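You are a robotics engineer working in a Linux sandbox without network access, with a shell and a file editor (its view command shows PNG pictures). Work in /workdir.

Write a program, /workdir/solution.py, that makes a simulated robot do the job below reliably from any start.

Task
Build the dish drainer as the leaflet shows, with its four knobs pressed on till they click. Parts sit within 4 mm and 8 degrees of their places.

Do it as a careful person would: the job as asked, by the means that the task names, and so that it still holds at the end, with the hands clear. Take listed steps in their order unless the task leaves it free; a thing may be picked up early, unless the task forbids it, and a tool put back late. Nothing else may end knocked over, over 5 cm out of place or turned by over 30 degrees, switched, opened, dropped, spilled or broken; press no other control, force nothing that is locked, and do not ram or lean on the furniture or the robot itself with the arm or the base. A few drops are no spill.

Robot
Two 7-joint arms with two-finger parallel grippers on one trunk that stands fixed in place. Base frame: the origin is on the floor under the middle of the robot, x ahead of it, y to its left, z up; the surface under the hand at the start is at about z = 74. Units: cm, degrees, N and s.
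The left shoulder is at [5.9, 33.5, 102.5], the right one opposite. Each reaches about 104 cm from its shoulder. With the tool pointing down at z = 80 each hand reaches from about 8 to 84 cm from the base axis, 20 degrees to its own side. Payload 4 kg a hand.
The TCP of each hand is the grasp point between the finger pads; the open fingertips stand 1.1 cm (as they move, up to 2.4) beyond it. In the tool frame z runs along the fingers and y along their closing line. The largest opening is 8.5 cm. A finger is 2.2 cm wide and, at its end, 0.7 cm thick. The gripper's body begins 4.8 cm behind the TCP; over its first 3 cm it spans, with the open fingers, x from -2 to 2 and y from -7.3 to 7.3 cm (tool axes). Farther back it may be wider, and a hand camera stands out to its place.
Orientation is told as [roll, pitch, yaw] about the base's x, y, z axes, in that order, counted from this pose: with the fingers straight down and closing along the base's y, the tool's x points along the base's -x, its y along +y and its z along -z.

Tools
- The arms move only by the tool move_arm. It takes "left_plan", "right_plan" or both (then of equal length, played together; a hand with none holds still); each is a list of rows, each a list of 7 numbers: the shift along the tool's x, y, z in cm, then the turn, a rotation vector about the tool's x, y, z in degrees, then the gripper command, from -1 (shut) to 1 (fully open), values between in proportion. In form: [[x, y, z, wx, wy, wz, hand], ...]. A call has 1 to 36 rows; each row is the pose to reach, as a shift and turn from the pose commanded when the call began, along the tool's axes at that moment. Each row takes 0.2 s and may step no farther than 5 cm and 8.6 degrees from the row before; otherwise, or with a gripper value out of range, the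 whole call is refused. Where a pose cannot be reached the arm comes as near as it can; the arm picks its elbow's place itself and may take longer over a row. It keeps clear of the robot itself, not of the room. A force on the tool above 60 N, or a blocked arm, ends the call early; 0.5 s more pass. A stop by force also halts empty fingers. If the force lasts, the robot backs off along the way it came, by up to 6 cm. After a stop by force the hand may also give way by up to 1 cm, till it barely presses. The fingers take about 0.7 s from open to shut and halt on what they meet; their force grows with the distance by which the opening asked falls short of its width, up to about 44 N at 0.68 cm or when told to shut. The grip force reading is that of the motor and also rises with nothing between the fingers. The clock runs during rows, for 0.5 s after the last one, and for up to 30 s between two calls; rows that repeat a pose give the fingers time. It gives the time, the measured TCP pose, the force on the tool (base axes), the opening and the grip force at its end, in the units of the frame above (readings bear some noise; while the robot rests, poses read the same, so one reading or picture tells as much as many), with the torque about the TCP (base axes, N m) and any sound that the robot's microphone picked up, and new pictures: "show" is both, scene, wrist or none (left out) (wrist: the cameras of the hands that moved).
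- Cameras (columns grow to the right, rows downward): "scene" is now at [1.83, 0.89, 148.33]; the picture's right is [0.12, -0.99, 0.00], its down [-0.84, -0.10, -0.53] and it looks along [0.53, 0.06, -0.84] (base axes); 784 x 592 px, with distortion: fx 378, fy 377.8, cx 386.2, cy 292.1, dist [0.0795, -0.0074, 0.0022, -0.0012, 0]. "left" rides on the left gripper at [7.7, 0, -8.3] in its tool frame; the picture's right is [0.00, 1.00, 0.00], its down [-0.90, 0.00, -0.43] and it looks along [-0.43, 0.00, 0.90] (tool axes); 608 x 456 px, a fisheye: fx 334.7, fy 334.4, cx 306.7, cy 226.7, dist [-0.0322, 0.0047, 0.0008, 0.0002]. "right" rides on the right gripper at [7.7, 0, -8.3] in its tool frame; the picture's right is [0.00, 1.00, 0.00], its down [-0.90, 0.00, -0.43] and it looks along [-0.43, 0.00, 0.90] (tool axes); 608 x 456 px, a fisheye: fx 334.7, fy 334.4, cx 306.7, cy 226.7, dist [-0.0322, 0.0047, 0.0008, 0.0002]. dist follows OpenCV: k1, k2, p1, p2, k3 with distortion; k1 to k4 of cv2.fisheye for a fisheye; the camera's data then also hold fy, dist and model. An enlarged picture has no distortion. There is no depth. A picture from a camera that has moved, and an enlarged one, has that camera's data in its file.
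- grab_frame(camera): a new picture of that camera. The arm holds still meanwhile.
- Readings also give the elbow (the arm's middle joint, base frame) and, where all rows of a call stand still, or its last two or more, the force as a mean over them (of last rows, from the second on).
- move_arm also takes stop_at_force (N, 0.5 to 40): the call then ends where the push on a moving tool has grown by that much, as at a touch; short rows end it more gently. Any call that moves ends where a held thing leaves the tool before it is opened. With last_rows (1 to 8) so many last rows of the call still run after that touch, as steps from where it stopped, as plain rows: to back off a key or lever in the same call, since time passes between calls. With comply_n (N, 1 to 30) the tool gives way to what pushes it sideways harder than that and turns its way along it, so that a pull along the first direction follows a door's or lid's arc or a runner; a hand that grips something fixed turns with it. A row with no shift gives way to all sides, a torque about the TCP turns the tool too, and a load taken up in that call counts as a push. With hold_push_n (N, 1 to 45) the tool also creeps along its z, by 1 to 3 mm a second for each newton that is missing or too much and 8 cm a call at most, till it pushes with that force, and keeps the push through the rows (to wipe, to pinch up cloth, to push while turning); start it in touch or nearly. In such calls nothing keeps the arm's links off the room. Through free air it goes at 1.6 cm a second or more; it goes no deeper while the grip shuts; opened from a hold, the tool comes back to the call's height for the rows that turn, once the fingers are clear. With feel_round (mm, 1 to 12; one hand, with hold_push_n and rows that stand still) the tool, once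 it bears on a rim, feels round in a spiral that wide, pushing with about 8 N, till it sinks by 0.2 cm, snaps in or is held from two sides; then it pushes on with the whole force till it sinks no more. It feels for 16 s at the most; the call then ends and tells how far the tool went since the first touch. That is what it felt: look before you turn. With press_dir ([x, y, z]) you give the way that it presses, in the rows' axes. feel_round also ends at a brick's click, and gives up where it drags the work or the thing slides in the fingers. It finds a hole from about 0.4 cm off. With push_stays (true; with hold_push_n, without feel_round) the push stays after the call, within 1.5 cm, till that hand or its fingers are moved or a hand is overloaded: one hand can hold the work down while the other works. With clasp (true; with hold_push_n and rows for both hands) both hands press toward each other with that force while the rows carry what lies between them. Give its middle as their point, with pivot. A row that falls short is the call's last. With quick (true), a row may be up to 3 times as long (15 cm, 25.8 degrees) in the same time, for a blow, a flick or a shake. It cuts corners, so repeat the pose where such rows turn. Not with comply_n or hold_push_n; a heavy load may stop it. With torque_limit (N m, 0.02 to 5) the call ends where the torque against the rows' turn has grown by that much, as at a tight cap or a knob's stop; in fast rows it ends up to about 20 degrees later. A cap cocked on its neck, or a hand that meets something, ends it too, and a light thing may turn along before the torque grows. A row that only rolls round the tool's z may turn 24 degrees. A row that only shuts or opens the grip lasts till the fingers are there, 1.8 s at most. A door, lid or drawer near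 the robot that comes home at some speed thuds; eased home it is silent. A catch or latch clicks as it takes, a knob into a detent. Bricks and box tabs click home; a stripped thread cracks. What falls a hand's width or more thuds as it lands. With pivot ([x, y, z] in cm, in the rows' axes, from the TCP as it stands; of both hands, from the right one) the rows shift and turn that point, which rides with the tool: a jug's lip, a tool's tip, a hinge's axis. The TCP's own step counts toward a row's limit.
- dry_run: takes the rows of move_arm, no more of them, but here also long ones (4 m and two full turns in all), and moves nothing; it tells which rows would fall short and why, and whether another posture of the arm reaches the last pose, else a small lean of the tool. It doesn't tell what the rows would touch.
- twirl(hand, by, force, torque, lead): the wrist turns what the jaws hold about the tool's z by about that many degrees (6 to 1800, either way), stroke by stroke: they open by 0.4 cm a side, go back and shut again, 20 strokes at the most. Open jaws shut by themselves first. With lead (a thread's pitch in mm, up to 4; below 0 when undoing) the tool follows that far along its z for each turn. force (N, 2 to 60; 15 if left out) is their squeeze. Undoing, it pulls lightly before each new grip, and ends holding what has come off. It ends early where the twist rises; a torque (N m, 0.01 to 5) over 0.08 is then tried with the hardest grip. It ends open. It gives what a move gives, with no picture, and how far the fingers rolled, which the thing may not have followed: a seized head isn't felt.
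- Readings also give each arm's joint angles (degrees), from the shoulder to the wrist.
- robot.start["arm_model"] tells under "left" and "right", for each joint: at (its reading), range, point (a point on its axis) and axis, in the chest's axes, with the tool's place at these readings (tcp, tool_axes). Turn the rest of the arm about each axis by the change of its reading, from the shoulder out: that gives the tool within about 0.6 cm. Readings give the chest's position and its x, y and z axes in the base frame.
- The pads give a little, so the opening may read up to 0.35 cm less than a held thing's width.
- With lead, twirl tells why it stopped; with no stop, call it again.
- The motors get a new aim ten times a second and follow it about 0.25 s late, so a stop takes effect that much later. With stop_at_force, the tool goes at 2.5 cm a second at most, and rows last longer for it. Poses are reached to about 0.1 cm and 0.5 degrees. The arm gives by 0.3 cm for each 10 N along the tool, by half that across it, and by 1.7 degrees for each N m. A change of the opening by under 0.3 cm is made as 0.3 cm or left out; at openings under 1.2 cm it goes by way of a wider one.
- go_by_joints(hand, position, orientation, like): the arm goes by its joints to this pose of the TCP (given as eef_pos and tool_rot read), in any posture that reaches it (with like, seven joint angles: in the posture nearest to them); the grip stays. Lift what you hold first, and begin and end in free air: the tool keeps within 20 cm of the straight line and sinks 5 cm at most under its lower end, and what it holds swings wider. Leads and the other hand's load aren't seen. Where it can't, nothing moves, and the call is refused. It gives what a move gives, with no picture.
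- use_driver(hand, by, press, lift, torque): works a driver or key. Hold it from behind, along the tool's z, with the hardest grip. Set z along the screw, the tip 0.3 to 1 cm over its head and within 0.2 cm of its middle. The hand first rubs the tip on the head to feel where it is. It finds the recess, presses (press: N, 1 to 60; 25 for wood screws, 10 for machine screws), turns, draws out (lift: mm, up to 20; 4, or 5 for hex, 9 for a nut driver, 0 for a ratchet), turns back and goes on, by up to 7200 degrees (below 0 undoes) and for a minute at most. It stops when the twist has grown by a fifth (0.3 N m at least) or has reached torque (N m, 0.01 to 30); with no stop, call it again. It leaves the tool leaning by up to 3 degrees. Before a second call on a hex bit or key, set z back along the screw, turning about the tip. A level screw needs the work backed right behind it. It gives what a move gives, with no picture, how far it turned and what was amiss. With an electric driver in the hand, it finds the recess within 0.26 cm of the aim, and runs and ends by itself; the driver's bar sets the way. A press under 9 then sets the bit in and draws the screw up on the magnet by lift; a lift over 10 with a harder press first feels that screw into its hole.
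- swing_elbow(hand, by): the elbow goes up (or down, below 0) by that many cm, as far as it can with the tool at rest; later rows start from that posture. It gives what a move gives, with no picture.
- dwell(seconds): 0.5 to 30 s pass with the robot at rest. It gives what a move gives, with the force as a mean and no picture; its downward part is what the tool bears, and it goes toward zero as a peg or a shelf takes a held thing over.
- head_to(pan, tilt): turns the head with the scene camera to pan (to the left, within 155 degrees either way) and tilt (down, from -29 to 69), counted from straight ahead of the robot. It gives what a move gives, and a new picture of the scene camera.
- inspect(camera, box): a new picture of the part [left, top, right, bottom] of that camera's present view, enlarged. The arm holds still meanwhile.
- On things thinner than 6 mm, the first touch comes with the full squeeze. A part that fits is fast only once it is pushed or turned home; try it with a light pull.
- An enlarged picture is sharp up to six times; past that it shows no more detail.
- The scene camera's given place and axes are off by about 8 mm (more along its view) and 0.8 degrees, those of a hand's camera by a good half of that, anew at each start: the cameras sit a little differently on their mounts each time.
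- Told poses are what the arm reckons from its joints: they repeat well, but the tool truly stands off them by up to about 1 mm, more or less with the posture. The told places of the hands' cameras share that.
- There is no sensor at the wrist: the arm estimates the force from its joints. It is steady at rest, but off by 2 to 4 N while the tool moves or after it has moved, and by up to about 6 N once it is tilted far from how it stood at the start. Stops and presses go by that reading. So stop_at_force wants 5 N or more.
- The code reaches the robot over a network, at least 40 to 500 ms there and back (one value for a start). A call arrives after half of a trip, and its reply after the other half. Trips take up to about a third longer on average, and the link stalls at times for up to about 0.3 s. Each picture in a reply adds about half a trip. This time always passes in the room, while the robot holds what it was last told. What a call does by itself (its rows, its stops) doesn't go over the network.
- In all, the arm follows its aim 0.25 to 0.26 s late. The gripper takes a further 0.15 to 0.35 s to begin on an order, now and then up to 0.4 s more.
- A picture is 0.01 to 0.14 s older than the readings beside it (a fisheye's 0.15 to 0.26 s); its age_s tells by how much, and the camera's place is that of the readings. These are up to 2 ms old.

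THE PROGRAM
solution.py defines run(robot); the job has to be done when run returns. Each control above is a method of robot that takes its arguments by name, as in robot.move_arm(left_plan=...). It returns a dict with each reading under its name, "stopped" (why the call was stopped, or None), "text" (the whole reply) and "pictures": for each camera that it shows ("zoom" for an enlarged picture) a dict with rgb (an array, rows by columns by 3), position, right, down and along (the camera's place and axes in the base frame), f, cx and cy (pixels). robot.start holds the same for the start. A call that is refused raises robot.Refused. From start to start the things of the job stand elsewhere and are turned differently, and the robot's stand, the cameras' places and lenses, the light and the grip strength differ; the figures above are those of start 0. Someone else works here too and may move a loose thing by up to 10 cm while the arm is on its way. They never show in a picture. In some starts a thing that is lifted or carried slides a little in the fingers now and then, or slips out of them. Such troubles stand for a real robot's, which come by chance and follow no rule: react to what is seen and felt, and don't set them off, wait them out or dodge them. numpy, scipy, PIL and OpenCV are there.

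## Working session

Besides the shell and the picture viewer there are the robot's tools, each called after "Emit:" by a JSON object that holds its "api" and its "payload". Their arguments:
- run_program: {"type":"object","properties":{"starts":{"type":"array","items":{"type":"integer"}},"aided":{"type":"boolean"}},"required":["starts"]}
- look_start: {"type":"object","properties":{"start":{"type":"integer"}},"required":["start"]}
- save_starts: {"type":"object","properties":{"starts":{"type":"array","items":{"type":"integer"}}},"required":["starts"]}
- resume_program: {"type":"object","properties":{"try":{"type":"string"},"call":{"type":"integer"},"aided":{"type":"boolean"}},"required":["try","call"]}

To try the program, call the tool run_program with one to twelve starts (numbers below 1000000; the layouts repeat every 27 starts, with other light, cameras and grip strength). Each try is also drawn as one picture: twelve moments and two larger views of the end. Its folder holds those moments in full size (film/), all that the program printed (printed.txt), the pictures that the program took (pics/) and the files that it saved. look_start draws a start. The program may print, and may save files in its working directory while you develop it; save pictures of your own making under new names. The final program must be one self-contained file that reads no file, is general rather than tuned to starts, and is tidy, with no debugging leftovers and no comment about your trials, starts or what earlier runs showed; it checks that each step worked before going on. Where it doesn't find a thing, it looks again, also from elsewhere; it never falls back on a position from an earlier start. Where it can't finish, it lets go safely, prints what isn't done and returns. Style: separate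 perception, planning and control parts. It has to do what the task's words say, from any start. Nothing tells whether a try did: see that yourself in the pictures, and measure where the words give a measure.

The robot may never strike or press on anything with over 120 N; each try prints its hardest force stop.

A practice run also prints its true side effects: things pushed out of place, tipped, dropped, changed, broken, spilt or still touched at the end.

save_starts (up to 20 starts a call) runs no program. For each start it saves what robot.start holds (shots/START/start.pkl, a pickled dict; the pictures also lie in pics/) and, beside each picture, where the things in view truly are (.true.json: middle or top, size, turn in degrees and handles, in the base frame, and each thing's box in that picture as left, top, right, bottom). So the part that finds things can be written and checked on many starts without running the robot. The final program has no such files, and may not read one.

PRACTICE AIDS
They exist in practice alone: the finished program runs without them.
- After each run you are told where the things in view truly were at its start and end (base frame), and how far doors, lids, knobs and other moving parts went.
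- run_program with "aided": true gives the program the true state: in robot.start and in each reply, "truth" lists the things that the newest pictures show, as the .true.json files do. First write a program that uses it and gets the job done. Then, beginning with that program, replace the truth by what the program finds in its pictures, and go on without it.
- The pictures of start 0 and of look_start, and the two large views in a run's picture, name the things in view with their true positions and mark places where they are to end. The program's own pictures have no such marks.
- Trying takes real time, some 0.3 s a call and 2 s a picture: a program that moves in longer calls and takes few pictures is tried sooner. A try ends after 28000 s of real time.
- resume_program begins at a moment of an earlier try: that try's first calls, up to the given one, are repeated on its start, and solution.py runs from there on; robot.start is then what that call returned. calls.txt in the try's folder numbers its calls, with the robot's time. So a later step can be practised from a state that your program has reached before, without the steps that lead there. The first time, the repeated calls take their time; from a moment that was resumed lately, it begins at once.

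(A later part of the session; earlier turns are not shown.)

```bash
cd /workdir; cat src/40_finding*
```

```text
# ======================================================================================
# Perception: finding the things
# ======================================================================================

def turned_about(pose, yaws):
    return [frame(pose[:3, 3], rotation(yaw * Z) @ pose[:3, :3]) for yaw in yaws]


def find_standing(shape, view, middle, reach, yaws):
    """Sightings of a large thing that stands on the table, the best first."""
    sightings = [refine(shape, pose, [view], Solids(), (0.5, 0.5, 0), (0, 0, 2))
                 for rough in search(shape, turned_about(frame(middle), yaws), view, reach, 3, cell=0.4)
                 for pose in search(shape, turned_about(rough, range(-4, 5)), view, 4, 1)]
    return sorted(sightings, key=lambda sighting: -sighting.support)


def find_leaflet(view, middle, reach):
    best = find_standing(LEAFLET, view, middle, reach, range(-45, 46, 3))[0]
    return Body(LEAFLET, best.pose) if best.support > 0.25 else None


def find_tray(shape, view, middle, reach):
    """A tray, turned the way in which the parts on it show best; or None."""
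    def showing(tray):
        parts = [support(rest.shape, rest.pose, [view], tray.solids) for rest in rests_on(tray)]
        return support(shape, tray.pose, [view], Solids()) + np.mean(parts)

    trays = [Body(shape, pose) for sighting in find_standing(shape, view, middle, reach, range(0, 180, 3))
             for pose in turned_about(sighting.pose, (0, 180)) if sighting.support > 0.4]
    return max(trays, key=showing, default=None)


def sight_board(view, board, solids, reach=5, yaws=range(-4, 5)):
    """Where the board seems to be in a picture whose camera may be off its told pose, or None."""
    sightings = []
    for height in (0, -1.2, 1.2, -2.4, 2.4, -3.6, 3.6):
        rough = search(BOARD, turned_about(raised(board, height), yaws), view, reach, 1)[0]
        sightings.append(refine(BOARD, rough, [view], solids, (0.3, 0.3, 0.6), (0.7, 0.7, 1.5)))
        if sightings[-1].support > 0.8:
            break
    best = max(sightings, key=lambda sighting: sighting.support)
    return best.pose if best.support > 0.5 else None


def calibrate(views, board, solids, board_shifts, board_turn, camera_shifts):
    """The correction of a camera's mount and the board's pose from pictures of the board, or None."""
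    sightings = {view: sight_board(view, board, solids) for view in views}
    good = [view for view in views if sightings[view] is not None]
    if len(good) < 0.6 * len(views):
        return None
    guess, error = Guess(BOARD, board, board_shifts, (0, 0, board_turn)), Unknown(np.eye(4), camera_shifts, 0.8)
    align(good, [sightings[view] for view in good], guess, error)
    fit([guess], views, solids, (0.15, 0.08, 0.05), [[error, Unknown(np.eye(4), 0.03, 0.04)] for _ in views])
    return (error.motion, guess.pose) if support(BOARD, guess.pose, views, solids) > 0.6 else None


def shades_of_board(view, board):
    """What white looks like to a camera."""
    points = moved(board, [(x, y, PLATE_TOP) for x in range(-12, 13) for y in (-7, 0, 7)])
    return np.median(sample(view.smooth, view.project(points[None, view.contains(points)]))[0], axis=0)


def bare_spots(top, scene):
    """Points of the table near the board and the trays, each with the radius of bare table round it."""
    plain = (np.abs(top.shades) < (0.9, 0.07, 0.12)).all(-1) & top.uncovered(scene.solids(*scene.decks), 0.3)
    vicinity = np.ones((round(22 / top.cell), round(30 / top.cell)), np.uint8)
    plain &= cv2.dilate(scene.deck_under(top.points)[0].astype(np.uint8), vicinity) > 0
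    radii = cv2.distanceTransform(np.pad(plain, 1).astype(np.uint8), cv2.DIST_L2, 5)[1:-1, 1:-1] * top.cell
    sparse = np.s_[::round(2 / top.cell), ::round(2 / top.cell)]
    return np.dstack([top.points, radii])[sparse][radii[sparse] > 1.5]


def unexplained(shape, top, scene, earlier=None):
    """The cells of a map that may show a part that is not yet known: green ones, or edges that are new."""
    if shape in GREEN_SHAPES:
        others = [part for part in scene.parts if part.shape not in GREEN_SHAPES]
        return (top.shades[..., 1] > 0.1) & top.uncovered(scene.solids(*scene.decks, *others), 0.25)
    marked = np.abs(edge_fields(top.shades, 0.8)[..., ANY[0]]) > 0.5
    if earlier is not None:
        change = cv2.GaussianBlur(top.shades - earlier.shades, (0, 0), 0.7)
        marked &= np.linalg.norm(change - cv2.GaussianBlur(change, (0, 0), 2.5 / top.cell), axis=-1) > 0.07
    return marked & top.uncovered(scene.solids(*scene.decks), 0.25)


def likely_spots(shape, top, marked, near, count):
    """Where most cells are marked within a part's size, the nearer to a point the better."""
    size = min(shape.radius, 6.0)
    density = cv2.GaussianBlur(marked.astype(np.float32), (0, 0), 0.5 * size / top.cell)
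    density[density < (0.3 if shape is CUP else 0.06)] = 0
    if near is not None:
        density /= 1 + np.linalg.norm(top.points[..., :2] - near[:2], axis=-1) / 10
    spots = []
    while len(spots) < count and density.any():
        spot = top.points[np.unravel_index(np.argmax(density), density.shape)]
        density[np.linalg.norm(top.points - spot, axis=-1) < 1.4 * size] = 0
        spots.append(spot)
    return spots


def tipped(degrees):
    return [rotation(a * Y) @ Z for a in degrees]


# Which way is up, in a part's own frame, when it rests on something flat and when it leans.
RESTING = {HOOP: [Y, Z], CUP: [Z, X, -Z], POST: [Z, X], RAIL: [Z, Y], KNOB: [Z, X]}
LEANING = {
    HOOP: [rotation(a * Y) @ rotation(b * X) @ Y for b in (18, 36, 54, 72, 90)
           for a in np.linspace(0, 360, int(20 * np.sin(np.radians(b))), endpoint=False)],
    CUP: tipped(range(18, 180, 18)),
    POST: tipped(range(15, 181, 15)),
    RAIL: [rotation(roll * X) @ up for up in tipped((0, 7, 15, 25)) for roll in (-45, 0, 45)],
    KNOB: tipped((30, 60)),
}


def laid_down(shape, up, yaw, point, floor):
    """The pose of a part with its middle over a point and its lowest point on a floor."""
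    axes = rotation(yaw * Z) @ rotation(swing(up, Z))
    middle = (*point[:2], floor + (shape.middle @ up - (shape.skin @ up).min()))
    return frame(middle - axes @ shape.middle, axes)


def locate(shape, ups, views, spot, reach, floor, solids, known=None):
    """Sightings of a part near a spot with one of these directions up, the best first."""
    step = np.degrees((0.7 if len(ups) <= 3 else 1.3) / max(shape.radius, 2.5))
    poses = [laid_down(shape, up, yaw, spot, floor) for up in ups
             for yaw in ([0] if shape in ROUND and abs(up[2]) > 0.99 else np.arange(0, 360, step))]
    sight = rotation(swing(Z, views[0].eye - spot))
    fitted = [refine(shape, pose, views, solids, (0.35, 0.35, 1.0), min(step, 10), sight).pose
              for pose in search(shape, poses, views[0], reach, 6, min(0.25, shape.radius / 10), known)]
    return best_first(best_first(Sighting.of(shape, way, views, solids) for way in either_way(shape, pose))[0]
                      for pose in fitted)


def swung_hoops(pose, views, solids):
    """Sightings of a hoop swung about its bar or a leg, the best first: its shadows and gleams can mislead a fit."""
    hinges = [(shift(0, 0, HOOP_BAR), X), (shift(HOOP_SPAN, 0, 3), Z), (shift(-HOOP_SPAN, 0, 3), Z)]
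    guesses = [Guess(HOOP, pose @ hinge @ turn(axis, by) @ inverse(hinge), 0.3, 2 + 2 * axis, pose @ hinge)
               for hinge, axis in hinges for by in (-18, -9, 0, 9, 18)]
    return best_first(measure([guess], views, solids)[0] for guess in guesses)


def ways_to_lie(shape, spot, reach, scene):
    """Directions up and floors for a part near a spot, the likeliest first: it may also lie on other parts."""
    floor = scene.floor(spot)
    points = np.vstack([(*spot[:2], floor + 1.2)] + [part.skin for part in scene.parts])
    near = np.linalg.norm((points - spot)[:, :2], axis=1) < min(shape.radius, 8) + reach
    perches = np.arange(floor + 2.0, points[near, 2].max() + 1.1, 2.2)
    return ([(RESTING[shape], floor), (LEANING[shape], floor)] + [(RESTING[shape], perch) for perch in perches]
            + [(LEANING[shape], perch) for perch in perches if shape not in GREEN_SHAPES])


def fallen(shape, pose, solids):
    """The pose lowered till the part meets something."""
    return next((lower for lower in (raised(pose, -drop) for drop in np.arange(0, 60, 0.3))
                 if solids.distance(moved(lower, shape.skin)).min() < 0.1), pose)


def either_way(shape, pose):
    """A pose, and for a round part the one with its ends exchanged."""
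    over = frame(shape.middle) @ turn(Y, 180) @ frame(-shape.middle)
    return [pose, pose @ over] if shape in ROUND else [pose]


def come_to_rest(shape, pose, scene):
    """The pose set flat on the surface under the part if it is nearly so, else None."""
    up, middle = pose[2, :3], moved(pose, shape.middle)
    if shape in ROUND:
        ups = [Z, -Z, unit(up * (1, 1, 0))]
    else:
        ups = [sign * way for way in RESTING[shape] for sign in (1, -1)]
    flat = min(ups, key=lambda way: angle(way, up))
    axes = rotation(swing(pose[:3, :3] @ flat, Z)) @ pose[:3, :3]
    rested = laid_down(shape, flat, 0, middle, scene.floor(middle))
    height = moved(rested, shape.middle)[2]
    if np.radians(angle(flat, up)) * shape.radius > 0.2 or not -0.3 < height - middle[2] < 0.7:
        return None
    return frame((*middle[:2], height) - axes @ shape.middle, axes)
```

```bash
cd /workdir; cat src/75_looking*; cat src/70_rig*
```

```text
# ======================================================================================
# Control: looking
# ======================================================================================

# The support above which a part is taken to be where it was fitted.
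CONVINCING = {HOOP: 0.5, CUP: 0.5, POST: 0.4, RAIL: 0.45, KNOB: 0.5}
SURE_OF_HOOP = 0.63  # below this a hoop may be fitted to its shadow or its neighbours


class Lookout:
    """Points the cameras, and keeps the scene up to date."""
    MIDDLE, REACH = (52.0, 2.0), (38.0, 66.0)  # the part of the table that is searched

    def __init__(self, rig, scene):
        self.rig, self.scene = rig, scene
        self.first_map = None
        self.phantoms = []  # sightings on which the fingers shut in vain

    @property
    def head(self):
        return self.rig.cameras["scene"]

    @property
    def middle(self):
        return np.array([*self.MIDDLE, self.scene.level])

    def overview(self):
        return self.head.look(self.middle + np.array([(-1, -1, 0), (-1, 1, 0), (1, 0, 0)]) * (*self.REACH, 0), 0)

    def map_of(self, view):
        return TopView(view, self.middle + 1.5 * Z, self.REACH, 0.25)

    def is_new(self, shape, pose, *without):
        """Whether a pose is neither that of a known part nor one at which the fingers found nothing."""
        return all(shape.gap(pose, other.pose) > 0.8 * shape.thickness for other in self.scene.parts + self.phantoms
                   if other.shape is shape and other not in without)

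    def is_possible(self, shape, pose, *without):
        """Whether a part could be at this pose: in a place, or else lying on something and not inside it."""
        gap = self.scene.solids(*without).distance(moved(pose, shape.skin)).min()
        return self.is_new(shape, pose, *without) and (-0.9 < gap < 0.9 or any(
            shape.gap(pose, place.pose) < 0.9 + place.depth for place in self.scene.free_places(shape, *without)))

    # -- At the start

    def find_board(self):
        """Finds the board with the head's camera, whose told pose is a few cm off."""
        for aside in (0, 25, -25, 45, -45):
            middle = self.middle + aside * Y
            view = self.head.look(middle, 32)
            pose = sight_board(view, frame(middle), Solids(), (30, 20), range(0, 360, 3))
            if pose is not None:
                heading = np.degrees(np.arctan2(pose[1, 0], pose[0, 0]))
                middle = view.on_level(pose[:3, 3] - view.eye, self.scene.level)
                self.scene.board = Body(BOARD, frame(middle, rotation(heading * Z)))
                return
        raise Stuck("the board is not in sight")

    def calibrate_head(self):
        view = self.head.look(self.scene.board.skin, 4)
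        found = calibrate([view], self.scene.board.pose, Solids(), 0, 0, (0.8, 0.8, 1.5))
        if found is None:
            raise Stuck("the head's camera does not make out the board")
        self.head.correction = self.head.correction @ found[0]
        self.head.white = self.head.white + shades_of_board(view, self.scene.board.pose)

    def calibrate_hand(self, arm):
        """Finds how a hand's camera sits on its mount from views of the board, and gives the board's pose."""
        camera, board = self.rig.cameras[arm.side], self.scene.board
        solids = self.scene.obstacles() + Solids.box(frame(self.middle), (200, 200, 27))
        choices = [[pose for pose, strain in viewpoints(arm.reach, camera.mount, board.middle, distance)
                    if strain < 0.7 and angle(pose[:3, 2], -Z) < 30 and has_room(solids, [pose], WIDE_OPEN, 2.0)]
                   for distance in (36, 28)]
        visited, views = [arm.reach.parking], []
        for count in (5, 3):
            for i in range(count):
                visited.append(max(choices[i % 2] or choices[0],
                                   key=lambda pose: min(difference(pose, other)[1] for other in visited)))
            for pose in sorted(visited[-count:], key=lambda pose: arm.reach.postures(pose)[0][6]):
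                with contextlib.suppress(Mishap):
                    self.rig.travel(arm, pose, solids=solids)
                    views.append(camera.look(board.skin, 2))
            found = len(views) >= 4 and calibrate(views, board.pose, Solids(), (2, 2, 0.4), 2, 0.5)
            if found:
                camera.correction = found[0]
                camera.white = np.median([shades_of_board(view, found[1]) for view in views], axis=0)
                self.rig.park(solids=solids)
                return found[1]
        raise Stuck(f"the {arm.side} hand's camera does not make out the board")

    def calibrate_cameras(self):
        scene = self.scene
        self.find_board()
        self.calibrate_head()
        scene.leaflet = find_leaflet(self.overview(), self.middle + 20 * X, (20, 30))
        first, second = (self.calibrate_hand(arm) for arm in self.rig.arms.values())
        halfway = rotation(rotation_vector(second[:3, :3] @ first[:3, :3].T) / 2)
        scene.board.pose = frame((first[:3, 3] + second[:3, 3]) / 2, halfway @ first[:3, :3])
        scene.table.pose[2, 3] = scene.board.pose[2, 3]
        self.calibrate_head()

    def take_stock(self):
        """Finds the leaflet, the trays with what they hold, and the green parts."""
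        scene, view = self.scene, self.overview()
        scene.seats = seats_on(scene.board)
        scene.leaflet = find_leaflet(view, self.middle + 20 * X, (20, 30))
        for tray in filter(None, (find_tray(shape, view, self.middle, self.REACH) for shape in (HOOP_TRAY, POST_TRAY))):
            near = self.head.look(tray.skin, 4)
            tray.pose = refine(tray.shape, tray.pose, [near], scene.solids(), (0.2, 0.2, 0), (0, 0, 0.5)).pose
            scene.trays.append(tray)
            scene.rests += rests_on(tray)
        scene.parts = [Part(rest.shape, rest.pose, rest, examined=True) for rest in scene.rests]
        self.first_map = self.map_of(view)
        for shape in (CUP, KNOB):
            self.note_green_parts(shape, self.first_map)
        scene.bare_spots = bare_spots(self.first_map, scene)

    def note_green_parts(self, shape, top):
        """Adds the missing cups or knobs that a map shows to the scene, as seen from afar."""
        scene = self.scene
        for spot in likely_spots(shape, top, unexplained(shape, top, scene), None, scene.missing(shape)):
            view = self.head.look(spot, shape.radius + 4)
            best = locate(shape, RESTING[shape], [view], spot, 1 + shape.radius, scene.floor(spot), scene.solids())[0]
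            if best.support > 0.25 and self.is_new(shape, best.pose):
                scene.parts.append(Part(shape, best.pose))

    # -- One part

    def look_closely(self, point, size, drawback, solids):
        """A hand's picture of what lies round a point, from the free direction with the least drawback."""
        around = point + np.vstack([0 * Z, 0.5 * min(size, 5) * ring(1, 1)[::4]]) + 0.5 * Z
        obstacles, choices = self.scene.obstacles(), []
        for arm, distance in itertools.product(self.rig.arms.values(), (17 + size, 25 + size)):
            mount = self.rig.cameras[arm.side].mount
            for pose, strain in viewpoints(arm.reach, mount, point, distance):
                eye = (pose @ mount)[:3, 3]
                choices.append((strain + drawback(unit(eye - point)) + 4 * solids.hide(eye, around).mean()
                                + distance / 12 + np.dot(difference(arm.pose, pose), (0.01, 0.002)), arm, pose))
        for _, arm, pose in sorted(choices, key=lambda choice: choice[0]):
            if has_room(obstacles, [pose], WIDE_OPEN, 1.5) and pose[2, 3] > point[2] + 7:
                with contextlib.suppress(Mishap):
                    self.rig.park(but=arm)
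                    self.rig.travel(arm, pose, WIDE_OPEN)
                    return self.rig.cameras[arm.side].look(point, size + 1)
        raise Mishap("no hand can look there")

    def sight(self, shape, spot, reach, *without):
        """The best sighting of a part near a spot from two or more close views, or None if it does not convince."""
        scene, size = self.scene, shape.radius + min(reach, 5)
        solids, known = scene.solids(*without), scene.solids(*without, *scene.decks)
        views = [self.look_closely(spot, size, lambda way: angle(way, Z) / 40, solids), self.head.look(spot, size + 1)]
        places = [p for p in scene.free_places(shape, *without) if np.linalg.norm((p.pose[:3, 3] - spot)[:2]) < reach]
        expected = [part.pose for part in without] + [pose for place in places for pose in place.stances]
        sightings = [refine(shape, pose, views, solids, 0.3, 3) for pose in expected]
        for ups, floor in ways_to_lie(shape, spot, reach, scene):
            sightings += locate(shape, ups, views, spot, reach, floor, solids, known)
            sightings = best_first(s for s in sightings if self.is_possible(shape, s.pose, *without))
            if sightings and sightings[0].support > CONVINCING[shape] + 0.2:
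                break
        if not sightings or sightings[0].support < CONVINCING[shape] - 0.15:
            return None
        for _ in range(3):
            views.append(self.look_again(shape, sightings[0].pose, views, solids))
            sightings = best_first(refine(shape, pose, views, solids, 0.3, 4) for sighting in sightings[:3]
                                   for pose in either_way(shape, sighting.pose))
            if sightings[0].end_seen or sightings[0].support < CONVINCING[shape] - 0.1:
                break
        best = sightings[0]
        if shape is HOOP:
            best = best_first([best] + [sighting for sighting in swung_hoops(best.pose, views, solids)
                                        if self.is_possible(shape, sighting.pose, *without)])[0]
        if best.support < CONVINCING[shape] or not self.is_possible(shape, best.pose, *without):
            return None
        rested = come_to_rest(shape, best.pose, scene)
        return best if rested is None else refine(shape, rested, views, solids, (0.1, 0.1, 0), (0, 0, 2))

    def look_again(self, shape, pose, views, solids):
        """A picture of a part from a new direction, which for a round part shows an end."""
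        middle = moved(pose, shape.middle)
        ends = [(moved(pose, rings[-1, ::4]), pose[:3, :3] @ face) for rings, face, _ in shape.ends]

        def drawback(way):
            eye = middle + 20 * way
            to_end = min((max(angle(way, face) - 45, 0) / 10 + 6 * solids.hide(eye, lip).mean() for lip, face in ends),
                         default=0)
            return to_end + abs(min(angle(way, view.eye - middle) for view in views[:1] + views[2:]) - 45) / 20

        return self.look_closely(middle, shape.radius + 2, drawback, solids)

    def examine(self, part):
        """Measures a part from near by; one that is not there is struck from the scene."""
        sighting = self.sight(part.shape, part.middle, 3, part)
        if sighting:
            self.scene.settle(part, sighting.pose)
        else:
            self.scene.parts.remove(part)

    def confirm(self, part, views, shifts, turns):
        """Corrects a part's pose from pictures, and tells whether they show it there."""
        shape, solids, stances = part.shape, self.scene.solids(part), part.place.stances if part.place else []
        poses = [part.pose] + [pose for pose in stances if shape.gap(part.pose, pose) > 0.85]
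        sighting = best_first(refine(shape, pose, views, solids, shifts, turns) for pose in poses)[0]
        if shape is HOOP and sighting.support < SURE_OF_HOOP:
            rival = swung_hoops(part.pose, views, solids)[0]
            sighting = rival if rival.support > max(sighting.support + 0.1, SURE_OF_HOOP - 0.05) else sighting
        shown = sighting.support >= CONVINCING[shape] - 0.1
        if shown:
            self.scene.settle(part, sighting.pose)
        return shown

    def searches(self, shape, near):
        """Lists of spots where a missing part may be: by the head's camera, then by the hands' all over the table."""
        def spots(view, earlier, count):
            top = self.map_of(view)
            return likely_spots(shape, top, unexplained(shape, top, scene, earlier), near, count)

        scene = self.scene
        self.rig.park()
        seen = spots(self.overview(), self.first_map, 5)
        if near is None:
            yield seen
        else:
            yield seen[:2] + [near] + seen[2:] if shape in GREEN_SHAPES else [near] + seen
        points = [scene.board.middle + (x, y, 0) for x in (-10, 10) for y in (0, -18, 18, -40, 40)]
        if near is not None:
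            points = sorted([np.array([*near[:2], scene.level + 2])] + points, key=lambda p: np.linalg.norm(p - near))
        for point in points:
            with contextlib.suppress(Mishap):
                yield spots(self.look_closely(point, 16, lambda way: angle(way, Z) / 20, scene.solids()), None, 2)

    def find(self, shape, near):
        """Searches for a missing part, and adds it to the scene."""
        tried = []
        for spots in self.searches(shape, near):
            sightings = []
            for spot in spots:
                if all(np.linalg.norm((spot - other)[:2]) > 3 for other in tried):
                    tried.append(spot)
                    with contextlib.suppress(Mishap):
                        sightings += filter(None, [self.sight(shape, spot, min(shape.radius + 3, 9))])
                if any(sighting.support > CONVINCING[shape] + 0.15 for sighting in sightings):
                    break
            if sightings:
                self.scene.parts.append(Part(shape, max(sightings, key=lambda sighting: sighting.support).pose))
                return self.scene.settle(self.scene.parts[-1], self.scene.parts[-1].pose)
        raise Stuck(f"a {shape.name} is nowhere to be seen")

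    # -- Keeping track

    def follow_board(self):
        """Corrects the poses of the board and of what is built on it."""
        board, solids = self.scene.board, self.scene.solids(self.scene.board)
        view = self.head.look(board.skin, 2)
        view.doubt = 0
        sighting = refine(BOARD, board.pose, [view], solids, (0.2, 0.2, 0), (0, 0, 0.5))
        if sighting.support < 0.5:
            self.rig.park()
            view = self.head.look(board.skin, 12)
            rough = search(BOARD, turned_about(board.pose, range(-45, 46, 2)), view, 12, 1)[0]
            sighting = refine(BOARD, rough, [view], Solids(), (0.3, 0.3, 0), (0, 0, 1))
        if sighting.support >= 0.5:
            self.scene.move_board(sighting.pose)

    def follow_cups(self):
        """Loose cups may have been moved, and they are tall enough to be in the hands' way."""
        loose = [cup for cup in self.scene.of_shape(CUP) if not cup.place]
        for cup in loose:
            view = self.head.look(cup.skin, 2)
            sighting = Sighting.of(CUP, cup.pose, [view], self.scene.solids(cup))
            if sighting.seen > 0.3 and refine(CUP, cup.pose, [view], self.scene.solids(cup), 0.2, 1).support < 0.4:
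                self.scene.parts.remove(cup)
        if self.scene.missing(CUP):
            self.note_green_parts(CUP, self.map_of(self.overview()))

    def review(self, near=None):
        """Checks the parts round a point, or all built-in ones; those that do not show are to be examined."""
        scene = self.scene
        self.rig.park()
        self.follow_board()
        of_board = [camera.look(scene.board.skin + 5 * Z, 6) for camera in self.rig.cameras.values()]
        for part in scene.parts:
            if part.place in scene.seats if near is None else np.linalg.norm((part.skin - near)[:, :2], axis=1).min() < 14:
                views = of_board if part.place in scene.seats else [self.head.look(part.skin, 2)]
                examined, place = part.examined, part.place
                part.examined = self.confirm(part, views, 0.15, 1.0) and examined and part.place is place
# ======================================================================================
# Control: arms and cameras
# ======================================================================================

class Mishap(Exception):
    """A step did not go as planned; the job looks again and goes on."""


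class Slipped(Mishap):
    """The part is no longer in the hand."""


class Stuck(Exception):
    """The job cannot go on."""


class Link:
    """The robot's controls, its latest readings, and the sounds that it has heard."""

    def __init__(self, robot):
        self.robot, self.readings, self.sounds = robot, dict(robot.start), []

    def call(self, control, **arguments):
        try:
            reply = getattr(self.robot, control)(**arguments)
        except self.robot.Refused as refusal:
            raise Mishap(f"the robot refused a call ({refusal})") from None
        self.readings.update((name, value) for name, value in reply.items() if name.startswith(("left", "right")))
        self.sounds += re.findall("snap|click|pop", str(reply.get("heard")))
        return reply

    def heard(self, *sounds):
        """Whether one of these sounds has come since it was last asked for."""
        count = len(self.sounds)
        self.sounds = [sound for sound in self.sounds if sound not in sounds]
        return len(self.sounds) < count


class Arm:
    """One arm with its gripper."""

    def __init__(self, link, side, reach):
        self.link, self.readings, self.side, self.reach = link, link.readings, side, reach
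        self.opening = WIDE_OPEN
        self.held_width = None

    @property
    def pose(self):
        turned = Rotation.from_euler("xyz", self.readings[self.side + "_tool_rot"], degrees=True)
        return frame(self.readings[self.side + "_eef_pos"], turned.as_matrix() @ DOWN)

    @property
    def width(self):
        return self.readings[self.side + "_grip_width"]

    @property
    def joints(self):
        return np.array(self.readings[self.side + "_joint angles"])

    def solids(self, with_camera=True):
        pads, links, body, camera = hand_solids(self.width)
        hand = pads + links + body + (camera if with_camera else Solids())
        return hand.at(self.pose) + self.reach.solids(self.joints)

    def is_at(self, pose, distance=0.5, degrees=2.0):
        return all(np.less(difference(self.pose, pose), (distance, degrees)))

    def _rows(self, poses):
        command = float(np.clip(2 * self.opening / WIDE_OPEN - 1, -1, 1))
        steps = inverse(self.pose) @ np.array(poses)
        return [[*map(float, step[:3, 3]), *map(float, rotation_vector(step[:3, :3])), command] for step in steps]

    def move(self, poses, opening=None, ask_first=False, **options):
        """Follows poses that lie a row apart, and tells whether it got through them without a stop."""
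        self.opening = self.opening if opening is None else opening
        poses = list(poses)
        while poses:
            poses = straight(self.pose, poses[0], 4.5, 8.0) + poses[1:]
            rows = list(itertools.takewhile(lambda row: np.linalg.norm(row[3:6]) < 120, self._rows(poses[:36])))
            plan = {self.side + "_plan": rows}
            if ask_first and "fall short" in self.link.call("dry_run", **plan)["text"]:
                return False
            reply = self.link.call("move_arm", **plan, **options)
            if self.held_width and (self.width < self.held_width - 0.3 or "left the tool" in str(reply["stopped"])):
                self.held_width = None
                raise Slipped("the part slipped out of the fingers")
            if reply["stopped"]:
                return False
            poses = poses[len(rows):]
        return True

    def go(self, *poses, step=ROW_STEP, **options):
        """Goes in straight lines through these poses."""
        return self.move(through(self.pose, *poses, step=step), **options)

    def swing_to(self, joints):
        """Goes by the joints to a posture, and tells whether it got there."""
        pose = self.reach.chain(joints)[0]
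        turned = Rotation.from_matrix(pose[:3, :3] @ DOWN).as_euler("xyz", degrees=True)
        self.link.call("go_by_joints", hand=self.side, position=pose[:3, 3].tolist(), orientation=turned.tolist(),
                       like=joints.tolist())
        return np.abs(self.joints - joints).max() < 20

    def set_fingers(self, opening):
        self.held_width = None
        self.move([self.pose], opening)

    def press_down(self, force, rows=3, **options):
        down = [float(c) for c in -Z @ self.pose[:3, :3]]
        self.move([self.pose] * rows, hold_push_n=force, press_dir=down, **options)

    def snap_down(self, *forces):
        """Presses with one force after the other, and tells whether something was heard to snap in."""
        self.link.heard("snap", "click")
        for force in forces:
            self.press_down(force)
        return self.link.heard("snap", "click")


class Camera:
    """The head's camera or a hand's, giving enlarged pictures of chosen places."""

    def __init__(self, link, name, lens, arms):
        self.link, self.name, self.lens, self.arms = link, name, lens, arms
        self.arm = arms.get(name)
        self.told_mount = inverse(self._carrier()) @ self._told(lens)
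        self.correction, self.white = np.eye(4), np.zeros(3)

    def _carrier(self):
        return self.arm.pose if self.arm else np.eye(4)

    @staticmethod
    def _told(picture):
        axes = np.array([picture["right"], picture["down"], picture["along"]], float).T
        return frame(picture["position"], Rotation.from_matrix(axes).as_matrix())

    @property
    def mount(self):
        return self.told_mount @ self.correction

    @property
    def size(self):
        return np.array(self.lens["rgb"].shape[1::-1])

    def _pixels(self, points):
        """Where points lie in the plain picture, near enough for choosing a part to enlarge."""
        local = moved(inverse(self._carrier() @ self.mount), points)
        off_axis = np.arctan2(np.linalg.norm(local[:, :2], axis=1), local[:, 2])
        radius = off_axis if self.lens["model"] == "fisheye" else np.tan(np.minimum(off_axis, 1.1))
        radius = radius * (1 + self.lens["dist"][0] * radius ** 2)
        return unit(local[:, :2]) * radius[:, None] * self.lens["f"] + (self.lens["cx"], self.lens["cy"])

    def look(self, points, margin):
        """An enlarged picture of these points with a margin round them."""
        points = np.reshape(points, (-1, 3))
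        corners = np.concatenate([points + margin * sign * axis for axis in (X, Y, Z) for sign in (-1, 1)])
        pixels = np.clip(self._pixels(corners), 0, self.size)
        half = np.minimum(np.maximum(np.ptp(pixels, axis=0), self.size / 6), self.size) / 2
        middle = np.clip((pixels.min(0) + pixels.max(0)) / 2, half, self.size - half)
        box = [int(edge) for edge in (*(middle - half), *(middle + half))]
        picture = self.link.call("inspect", camera=self.name, box=box)["pictures"]["zoom"]
        told = frame((self._carrier() @ self.told_mount)[:3, 3], self._told(picture)[:3, :3])
        in_front = sum((arm.solids(arm is not self.arm) for arm in self.arms.values()), Solids())
        return View(picture, told @ self.correction, in_front, self.white)


class Rig:
    """The robot's arms and cameras, moving about in the scene."""

    def __init__(self, robot, scene):
        self.link, self.scene = Link(robot), scene
        self.arms = {side: Arm(self.link, side, reach) for side, reach in reaches_of(robot.start).items()}
        self.cameras = {side: Camera(self.link, side, robot.start["pictures"][side], self.arms) for side in self.arms}

    def open_the_view(self):
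        """Takes the hands to the sides, high over the table, and aims the head at it."""
        self.park()
        lens = self.link.call("head_to", pan=0, tilt=58)["pictures"]["scene"]
        self.cameras["scene"] = Camera(self.link, "scene", lens, self.arms)

    def travel(self, arm, pose, opening=None, part=None, solids=None, onward=()):
        """Moves a hand, with the part that it holds, clear of everything to a pose from which it can go onward."""
        solids, width = solids or self.scene.obstacles(part), max(arm.width, opening or 0)
        load = part and moved(inverse(arm.pose), part.skin)
        path = find_path(arm.reach, arm.joints, arm.pose, pose, solids, width, load, onward)
        if path and arm.move(path, opening, ask_first=True) and arm.is_at(pose):
            return
        detour = None if part else find_swing(arm.reach, arm.joints, arm.pose, pose, solids, width, onward)
        if detour:
            up, postures, down = detour
            if (arm.move(up, opening) and all(map(arm.swing_to, postures))
                    and arm.move(down, ask_first=True) and arm.is_at(pose)):
                return
        raise Mishap("there is no free way for the hand")

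    def empty_hands(self):
        """Lowers whatever a hand still holds till it bears, and lets it go."""
        for arm in self.arms.values():
            if arm.held_width:
                arm.go(raised(arm.pose, self.scene.level - arm.pose[2, 3]), step=0.5, stop_at_force=8)
                arm.set_fingers(arm.width + 1.5)
                arm.go(arm.pose @ shift(0, 0, -APPROACH))

    def park(self, but=None, solids=None):
        for arm in self.arms.values():
            if arm is not but and not arm.is_at(arm.reach.parking, 2, 5):
                self.travel(arm, arm.reach.parking, solids=solids)
```

```bash
cd /workdir; cat src/80_handling* src/90_job*
```

```text
# ======================================================================================
# Control: handling the parts
# ======================================================================================

class Carry:
    """One hand takes a part and sets it down in a place."""
    TRIES = 4

    def __init__(self, leg, rig, lookout, planner):
        self.leg, self.rig, self.lookout, self.planner = leg, rig, lookout, planner
        self.scene, self.part, self.grip = rig.scene, leg.part, leg.grip
        self.arm, self.camera = rig.arms[leg.side], rig.cameras[leg.side]
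        self.held = inverse(leg.grip.tool)  # the part's pose in the tool frame

    def run(self):
        part, leg = self.part, self.leg
        part.pose = leg.pick.pose
        self.rig.park(but=self.arm)
        self.approach()
        origin = part.place or Place(part.shape, self.scene.table, inverse(self.scene.table.pose) @ part.pose)
        pick = dataclasses.replace(leg.pick, pose=part.pose)
        self.take()
        try:
            self.deliver(leg.place, leg.put)
        except Slipped:
            raise
        except Mishap:
            self.shun(leg.put, 6)
            self.give_up(origin, pick)
            part.examined = False
            raise

    def shun(self, hold, cost):
        self.planner.shunned.append((self.arm.side, hold.pose @ self.grip.tool, cost))

    def track(self):
        self.part.pose = self.arm.pose @ self.held

    def tool_for(self, pose):
        return pose @ inverse(self.held)

    def look_at_part(self, shifts, turns):
        """Measures the part from the hand, and gives up the carry if it is not where it was."""
        part, before = self.part, self.part.pose
        views = [self.camera.look(part.skin, 2), self.lookout.head.look(part.skin, 2)]
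        views[0].doubt = 0.01
        if not self.lookout.confirm(part, views, shifts, turns) or part.shape.gap(part.pose, before) > 0.8:
            part.examined = False
            raise Mishap(f"the {part.shape.name} is not where it was")

    def approach(self):
        """Brings the open fingers round the part."""
        arm, part = self.arm, self.part
        try:
            self.rig.travel(arm, self.tool_for(part.pose) @ shift(0, 0, -APPROACH), self.leg.pick.opening,
                            onward=self.leg.onward)
        except Mishap:
            self.shun(self.leg.pick, 6)
            raise
        self.look_at_part((0.25, 0.25, 0.04), (0.3, 0.3, 1.0))
        tool = self.tool_for(part.pose)
        try:
            arm.go(tool @ shift(0, 0, 1.5 - APPROACH))
            arm.go(tool, step=0.5, stop_at_force=10)
            if not arm.is_at(tool, 0.35):
                self.shun(self.leg.pick, 4)
                part.examined = False
                raise Mishap("the fingers met something on their way")
            if not part.place:
                self.look_at_part((0.15, 0.15, 0.04), 0.3)
        except Mishap:
            self.back_off()
            raise

    def back_off(self):
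        self.arm.go(self.arm.pose @ shift(0, 0, -APPROACH))

    def withdraw(self):
        """Takes the hand away from a part that has slipped out of it."""
        self.arm.set_fingers(self.leg.pick.opening)
        self.arm.go(self.arm.reach.leaned_into_reach(raised(self.arm.pose, 12)), step=2.0)

    def take(self):
        """Shuts the fingers on the part and lifts it out."""
        arm, part, pick = self.arm, self.part, self.leg.pick
        start = arm.pose
        arm.set_fingers(0)
        if -0.35 < arm.width - self.grip.width < 0.25:
            arm.held_width, part.place = arm.width, None
            self.held[[0, 2], 3] = (inverse(arm.pose) @ part.pose)[[0, 2], 3]
            lifted = arm.go(pick.lift(LIFT) @ start, step=0.5, stop_at_force=14)
            if lifted:
                return self.track()
            arm.go(start, step=0.5, stop_at_force=8)
        elif arm.width < 0.3:
            self.lookout.phantoms.append(Body(part.shape, part.pose))
        arm.set_fingers(pick.opening)
        self.back_off()
        self.shun(pick, 4)
        part.examined = False
        raise Mishap(f"the {part.shape.name} could not be taken")

    def measure_in_hand(self, place):
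        """Measures how the part sits in the hand, and gives the poses of the holder and of the posts below."""
        arm, part = self.arm, self.part
        posts = [self.scene.occupant(pin) for pin in place.pins]
        bodies = [part, place.holder, *posts] if place.depth else [part]
        pivot = frame(moved(part.pose, self.grip.anchor), arm.pose[:3, :3])
        guesses = [Guess(part.shape, part.pose, (0.2, 0.03, 0.35), 2.5 if part.shape is HOOP else (0.4, 2, 0.4), pivot)]
        guesses += [Guess(body.shape, body.pose, (0.12, 0.12, 0.04), (0, 0, 0.2)) for body in bodies[1:2]]
        guesses += [Guess(POST, post.pose, (0.1, 0.1, 0.04), (1, 1, 0)) for post in posts]
        points = np.vstack([part.skin, raised(place.pose, -2)[:3, 3]])
        views = [camera.look(points, 3) for camera in self.rig.cameras.values()]
        views[list(self.rig.cameras).index(arm.side)].doubt = 0.01
        solids = self.scene.solids(*bodies)
        sightings = measure(guesses, views, solids)
        if sightings[0].support < (SURE_OF_HOOP if part.shape is HOOP else CONVINCING[part.shape]):
            guesses[0] = Guess(part.shape, part.pose, (0.6, 0.05, 0.6), (0.5, 10, 1), pivot)
            if part.shape is HOOP:
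                others = self.scene.solids(part)
                found = measure(guesses[:1], views, others) + swung_hoops(part.pose, views, others)
                guesses[0] = Guess(HOOP, best_first(found)[0].pose, 0.1, 1, pivot)
            sightings = measure(guesses, views, solids)
        if sightings[0].support >= CONVINCING[part.shape] - 0.1:
            self.held = inverse(arm.pose) @ sightings[0].pose
            self.track()
        return [sighting.pose for sighting in sightings[1:]] or [place.holder.pose]

    def deliver(self, place, hold):
        """Carries the part to a place, puts it in and lets go."""
        arm, spin = self.arm, inverse(place.pose) @ hold.pose
        hover = hold.lift(HOVER) @ hold.pose
        self.rig.travel(arm, self.tool_for(hover), part=self.part, onward=[self.tool_for(hold.pose)])
        for attempt in range(self.TRIES):
            self.track()
            holder, *posts = self.measure_in_hand(place)
            aside = frame(rotation(120 * attempt * Z) @ X * (0.12 if attempt > 1 else 0))
            if self.insert(place, aside @ holder @ place.offset @ spin, [aside @ post for post in posts]):
                return self.let_go(hold)
            arm.go(self.tool_for(hover), step=1.0)
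        raise Mishap(f"the {self.part.shape.name} does not go in")

    def insert(self, place, seated, posts):
        """Lowers the part till it bears, feeling for the hole if need be, and tells whether it is home."""
        arm, shape = self.arm, self.part.shape

        def short():
            self.track()
            return self.part.middle[2] - moved(seated, shape.middle)[2]

        way = [self.tool_for(pose) for pose in way_in(shape, seated, place.depth, posts)]
        arm.go(way[0], step=1.0)
        arm.go(*way[1:], step=0.25, stop_at_force=8)
        if short() > 0.65 * place.depth > 0 and shape is not RAIL:
            arm.press_down(10, feel_round=4)
        if shape is KNOB and posts and short() < 0.9:
            self.part.clicked = arm.snap_down(12, 30)
            return True
        if 0.3 < short() < 0.65 * place.depth:
            arm.press_down(12, comply_n=2)
        return short() < (0.35 if place.depth else 0.8)

    def let_go(self, hold):
        """Opens the fingers, backs off and checks where the part has come to stand."""
        self.track()
        part = self.part
        self.arm.set_fingers(hold.opening)
        self.back_off()
        views = [self.camera.look(part.skin, 2), self.lookout.head.look(part.skin, 2)]
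        part.examined = self.lookout.confirm(part, views, 0.2, 1.5)
        rested = None if part.place else come_to_rest(part.shape, part.pose, self.scene)
        part.pose = part.pose if rested is None else rested

    def give_up(self, origin, pick):
        """Takes the part back to where it came from, or else lowers it till it bears and lets it go."""
        self.track()
        try:
            self.deliver(origin, pick)
        except Slipped:
            raise
        except Mishap:
            self.arm.go(raised(self.arm.pose, self.scene.level - self.part.skin[:, 2].min()), step=0.5, stop_at_force=8)
            self.let_go(pick)


def come_to(rig, planner, tools, opening, solids):
    """Brings the fingers to 3 cm above the easiest of these tool poses, and gives that arm and that pose."""
    choices = sorted((cost, side, i) for side in rig.arms for i, cost in enumerate(planner.effort(side, tools)))
    roomy = ((rig.arms[side], tools[i]) for cost, side, i in choices
             if np.isfinite(cost) and has_room(solids, [tools[i]], opening))
    for arm, tool in itertools.islice(roomy, 6):
        with contextlib.suppress(Mishap):
            rig.park(but=arm)
            rig.travel(arm, raised(tool, 3), opening, onward=[tool])
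            return arm, tool
    raise Mishap("no hand gets there")


def press_home(knob, rig, planner):
    """Presses a knob that sits on its pin down with the lowest part of the shut fingers."""
    def tip(tool):
        points = moved(tool, fingertips(0))
        return points[points[:, 2] < points[:, 2].min() + 0.05].mean(0)

    tools = [tool_pose((0, 0, 0), 0 * X, heading) @ turn(Y, lean)
             for heading in range(0, 360, 15) for lean in (0, 15, -15, 30, -30)]
    over = moved(knob.pose, KNOB_HEIGHT * Z) + 0.7 * Z
    arm, tool = come_to(rig, planner, np.array([frame(over - tip(tool)) @ tool for tool in tools]), 0,
                        rig.scene.obstacles())
    arm.go(raised(tool, 0.8))
    arm.go(raised(tool, -1.4), step=0.25, stop_at_force=8)
    snapped = arm.snap_down(20, 38)
    rise = tip(arm.pose)[2] - moved(knob.place.pose, KNOB_HEIGHT * Z)[2]
    arm.go(raised(tool, 5))
    knob.clicked = knob.examined = snapped or abs(rise) < 0.35


def straighten(hoop, rig, planner):
    """Sets a hoop upright that leans in its sockets, by shutting the fingers where its bar should be."""
    scene, opening = rig.scene, 3.3
    tools = [pose @ grip((0, 0, HOOP_BAR), Y, lean, 0.5, opening, 0).tool
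             for pose in equivalents(HOOP, hoop.place.pose) for lean in (0, 15, -15, 30, -30)]
    arm, tool = come_to(rig, planner, np.array(tools), opening, scene.obstacles(*scene.of_shape(HOOP)))
    arm.go(tool, step=0.5, stop_at_force=8)
    if arm.is_at(tool, 0.35):
        arm.set_fingers(0)
        arm.set_fingers(2.4)
    arm.go(raised(tool, 5))
# ======================================================================================
# Control: the job
# ======================================================================================

class Job:
    """Follows the leaflet step by step, and puts right what goes wrong on the way."""
    TABLE_HEIGHT = 74.0  # roughly; it is measured with the board
    MOST_ACTIONS = 110

    def __init__(self, robot):
        self.scene = Scene(self.TABLE_HEIGHT)
        self.rig = Rig(robot, self.scene)
        self.lookout = Lookout(self.rig, self.scene)
        self.planner = Planner(self.scene, {side: arm.reach for side, arm in self.rig.arms.items()})
        self.lost_near = {}    # for a shape, where a part of it was last known to be
        self.trapped = None    # the part for which others are being moved away
        self.cleared = set()   # the steps before which the knobs have been given room
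        self.straightened = collections.Counter()  # the tries at each hoop's seat

    def survey(self):
        self.rig.open_the_view()
        self.lookout.calibrate_cameras()
        self.lookout.take_stock()

    def build(self):
        for _ in range(self.MOST_ACTIONS):
            with contextlib.suppress(Mishap):
                if self.advance():
                    return
        raise Stuck("too much has gone wrong")

    def advance(self):
        """Does the next thing that is due, and tells whether the drainer is finished."""
        scene = self.scene
        self.rig.empty_hands()
        if self.rig.link.heard("pop"):
            return self.distrust_knobs()
        if scene.missing(scene.due):
            return self.lookout.find(scene.due, self.lost_near.get(scene.due))
        for part in scene.strays() + [part for part in scene.parts if part.place in scene.seats]:
            if not part.examined:
                return self.examine(part)
        if not scene.strays():
            for hoop in scene.leaning_hoops():
                if self.straightened[hoop.place] < 3:
                    return self.straighten(hoop)
        if scene.due:
            return self.do_step(scene.due)
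        self.lookout.review()
        return self.is_finished()

    def is_finished(self):
        scene = self.scene
        return (not scene.unfinished() and "pop" not in self.rig.link.sounds
                and all(part.examined for part in scene.parts)
                and all(self.straightened[hoop.place] >= 3 for hoop in scene.leaning_hoops()))

    def do_step(self, shape):
        """Does the next thing toward building in the parts of this shape."""
        scene = self.scene
        self.lookout.follow_cups()
        self.lookout.follow_board()
        if self.trapped in scene.parts:
            return self.free(self.trapped)
        seats = [seat for seat in scene.unfinished() if seat.shape is shape]
        parts = [part for part in scene.of_shape(shape) if part.place not in scene.seats]
        for knob in filter(None, map(scene.occupant, seats)):
            return press_home(knob, self.rig, self.planner)
        if scene.missing(shape):
            return None
        for part in parts:
            if not part.examined:
                return self.examine(part)
        for stray in scene.strays():
            if stray.shape is not shape:
                return self.free(stray)
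            parts = [stray]
        if shape in (POST, RAIL) and shape not in self.cleared:
            return self.free_knobs(shape)
        leg = self.planner.next_leg(parts, seats)
        return self.carry(leg) if leg else self.free(min(parts, key=lambda part: bool(part.place)))

    def straighten(self, hoop):
        self.straightened[hoop.place] += 1
        straighten(hoop, self.rig, self.planner)
        self.lookout.review()

    def distrust_knobs(self):
        """A catch has let go, so each knob has to be pressed again."""
        for knob in self.scene.of_shape(KNOB):
            knob.clicked = False
        self.lookout.review()

    def examine(self, part):
        self.lost_near[part.shape] = part.middle
        self.lookout.examine(part)

    def carry(self, leg):
        """Carries out a leg, once its part has been seen from near by."""
        part = leg.part
        if not part.examined:
            return self.examine(part)
        carry = Carry(leg, self.rig, self.lookout, self.planner)
        try:
            carry.run()
        except Slipped:
            carry.track()
            self.scene.parts.remove(part)
            self.lost_near[part.shape] = moved(fallen(part.shape, part.pose, self.scene.solids()), part.shape.middle)
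            carry.withdraw()
            self.lookout.review(part.middle)

    def free_knobs(self, shape):
        """Moves a knob away that the drainer's frame would put out of reach."""
        board = self.scene.board
        for knob in self.scene.of_shape(KNOB):
            if board.solids.distance(knob.skin, 9).min() < 6:
                if not knob.examined:
                    return self.examine(knob)
                leg = self.planner.hemmed_in(knob) and self.planner.aside(knob, board.skin, 8)
                if leg:
                    return self.carry(leg)
        self.cleared.add(shape)

    def free(self, part):
        """Takes a trapped part out to a free place, or else one of the parts that are in the way."""
        self.trapped = part
        leg = self.planner.aside(part, part.skin, 3)
        if leg:
            self.carry(leg)
            self.trapped = None if part.shape.gap(part.pose, leg.pick.pose) > 2 else part
            return
        legs = (self.planner.aside(blocker, part.skin, 8) for blocker in self.planner.blockers(part))
        leg = next(filter(None, legs), None)
        if leg is None:
            raise Stuck(f"a {part.shape.name} lies where no hand can take it")
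        self.carry(leg)

    def finish(self, trouble):
        """Leaves the hands empty and clear, and tells what is not done."""
        for step in (self.rig.empty_hands, self.rig.park):
            with contextlib.suppress(Mishap):
                step()
        undone = collections.Counter(seat.shape.name for seat in self.scene.unfinished())
        undone.update("setting a hoop upright" for _ in self.scene.leaning_hoops())
        if trouble or undone:
            listed = ", ".join(f"{count} x {name}" for name, count in undone.items()) or "the whole drainer"
            print(f"Not done: {listed}." + (f" Stopped because {trouble}." if trouble else ""))
        else:
            print("The drainer is built, and its four knobs have clicked.")


def run(robot):
    job, trouble = Job(robot), None
    try:
        job.survey()
        job.build()
    except (Stuck, Mishap) as error:
        trouble = error
    job.finish(trouble)
```

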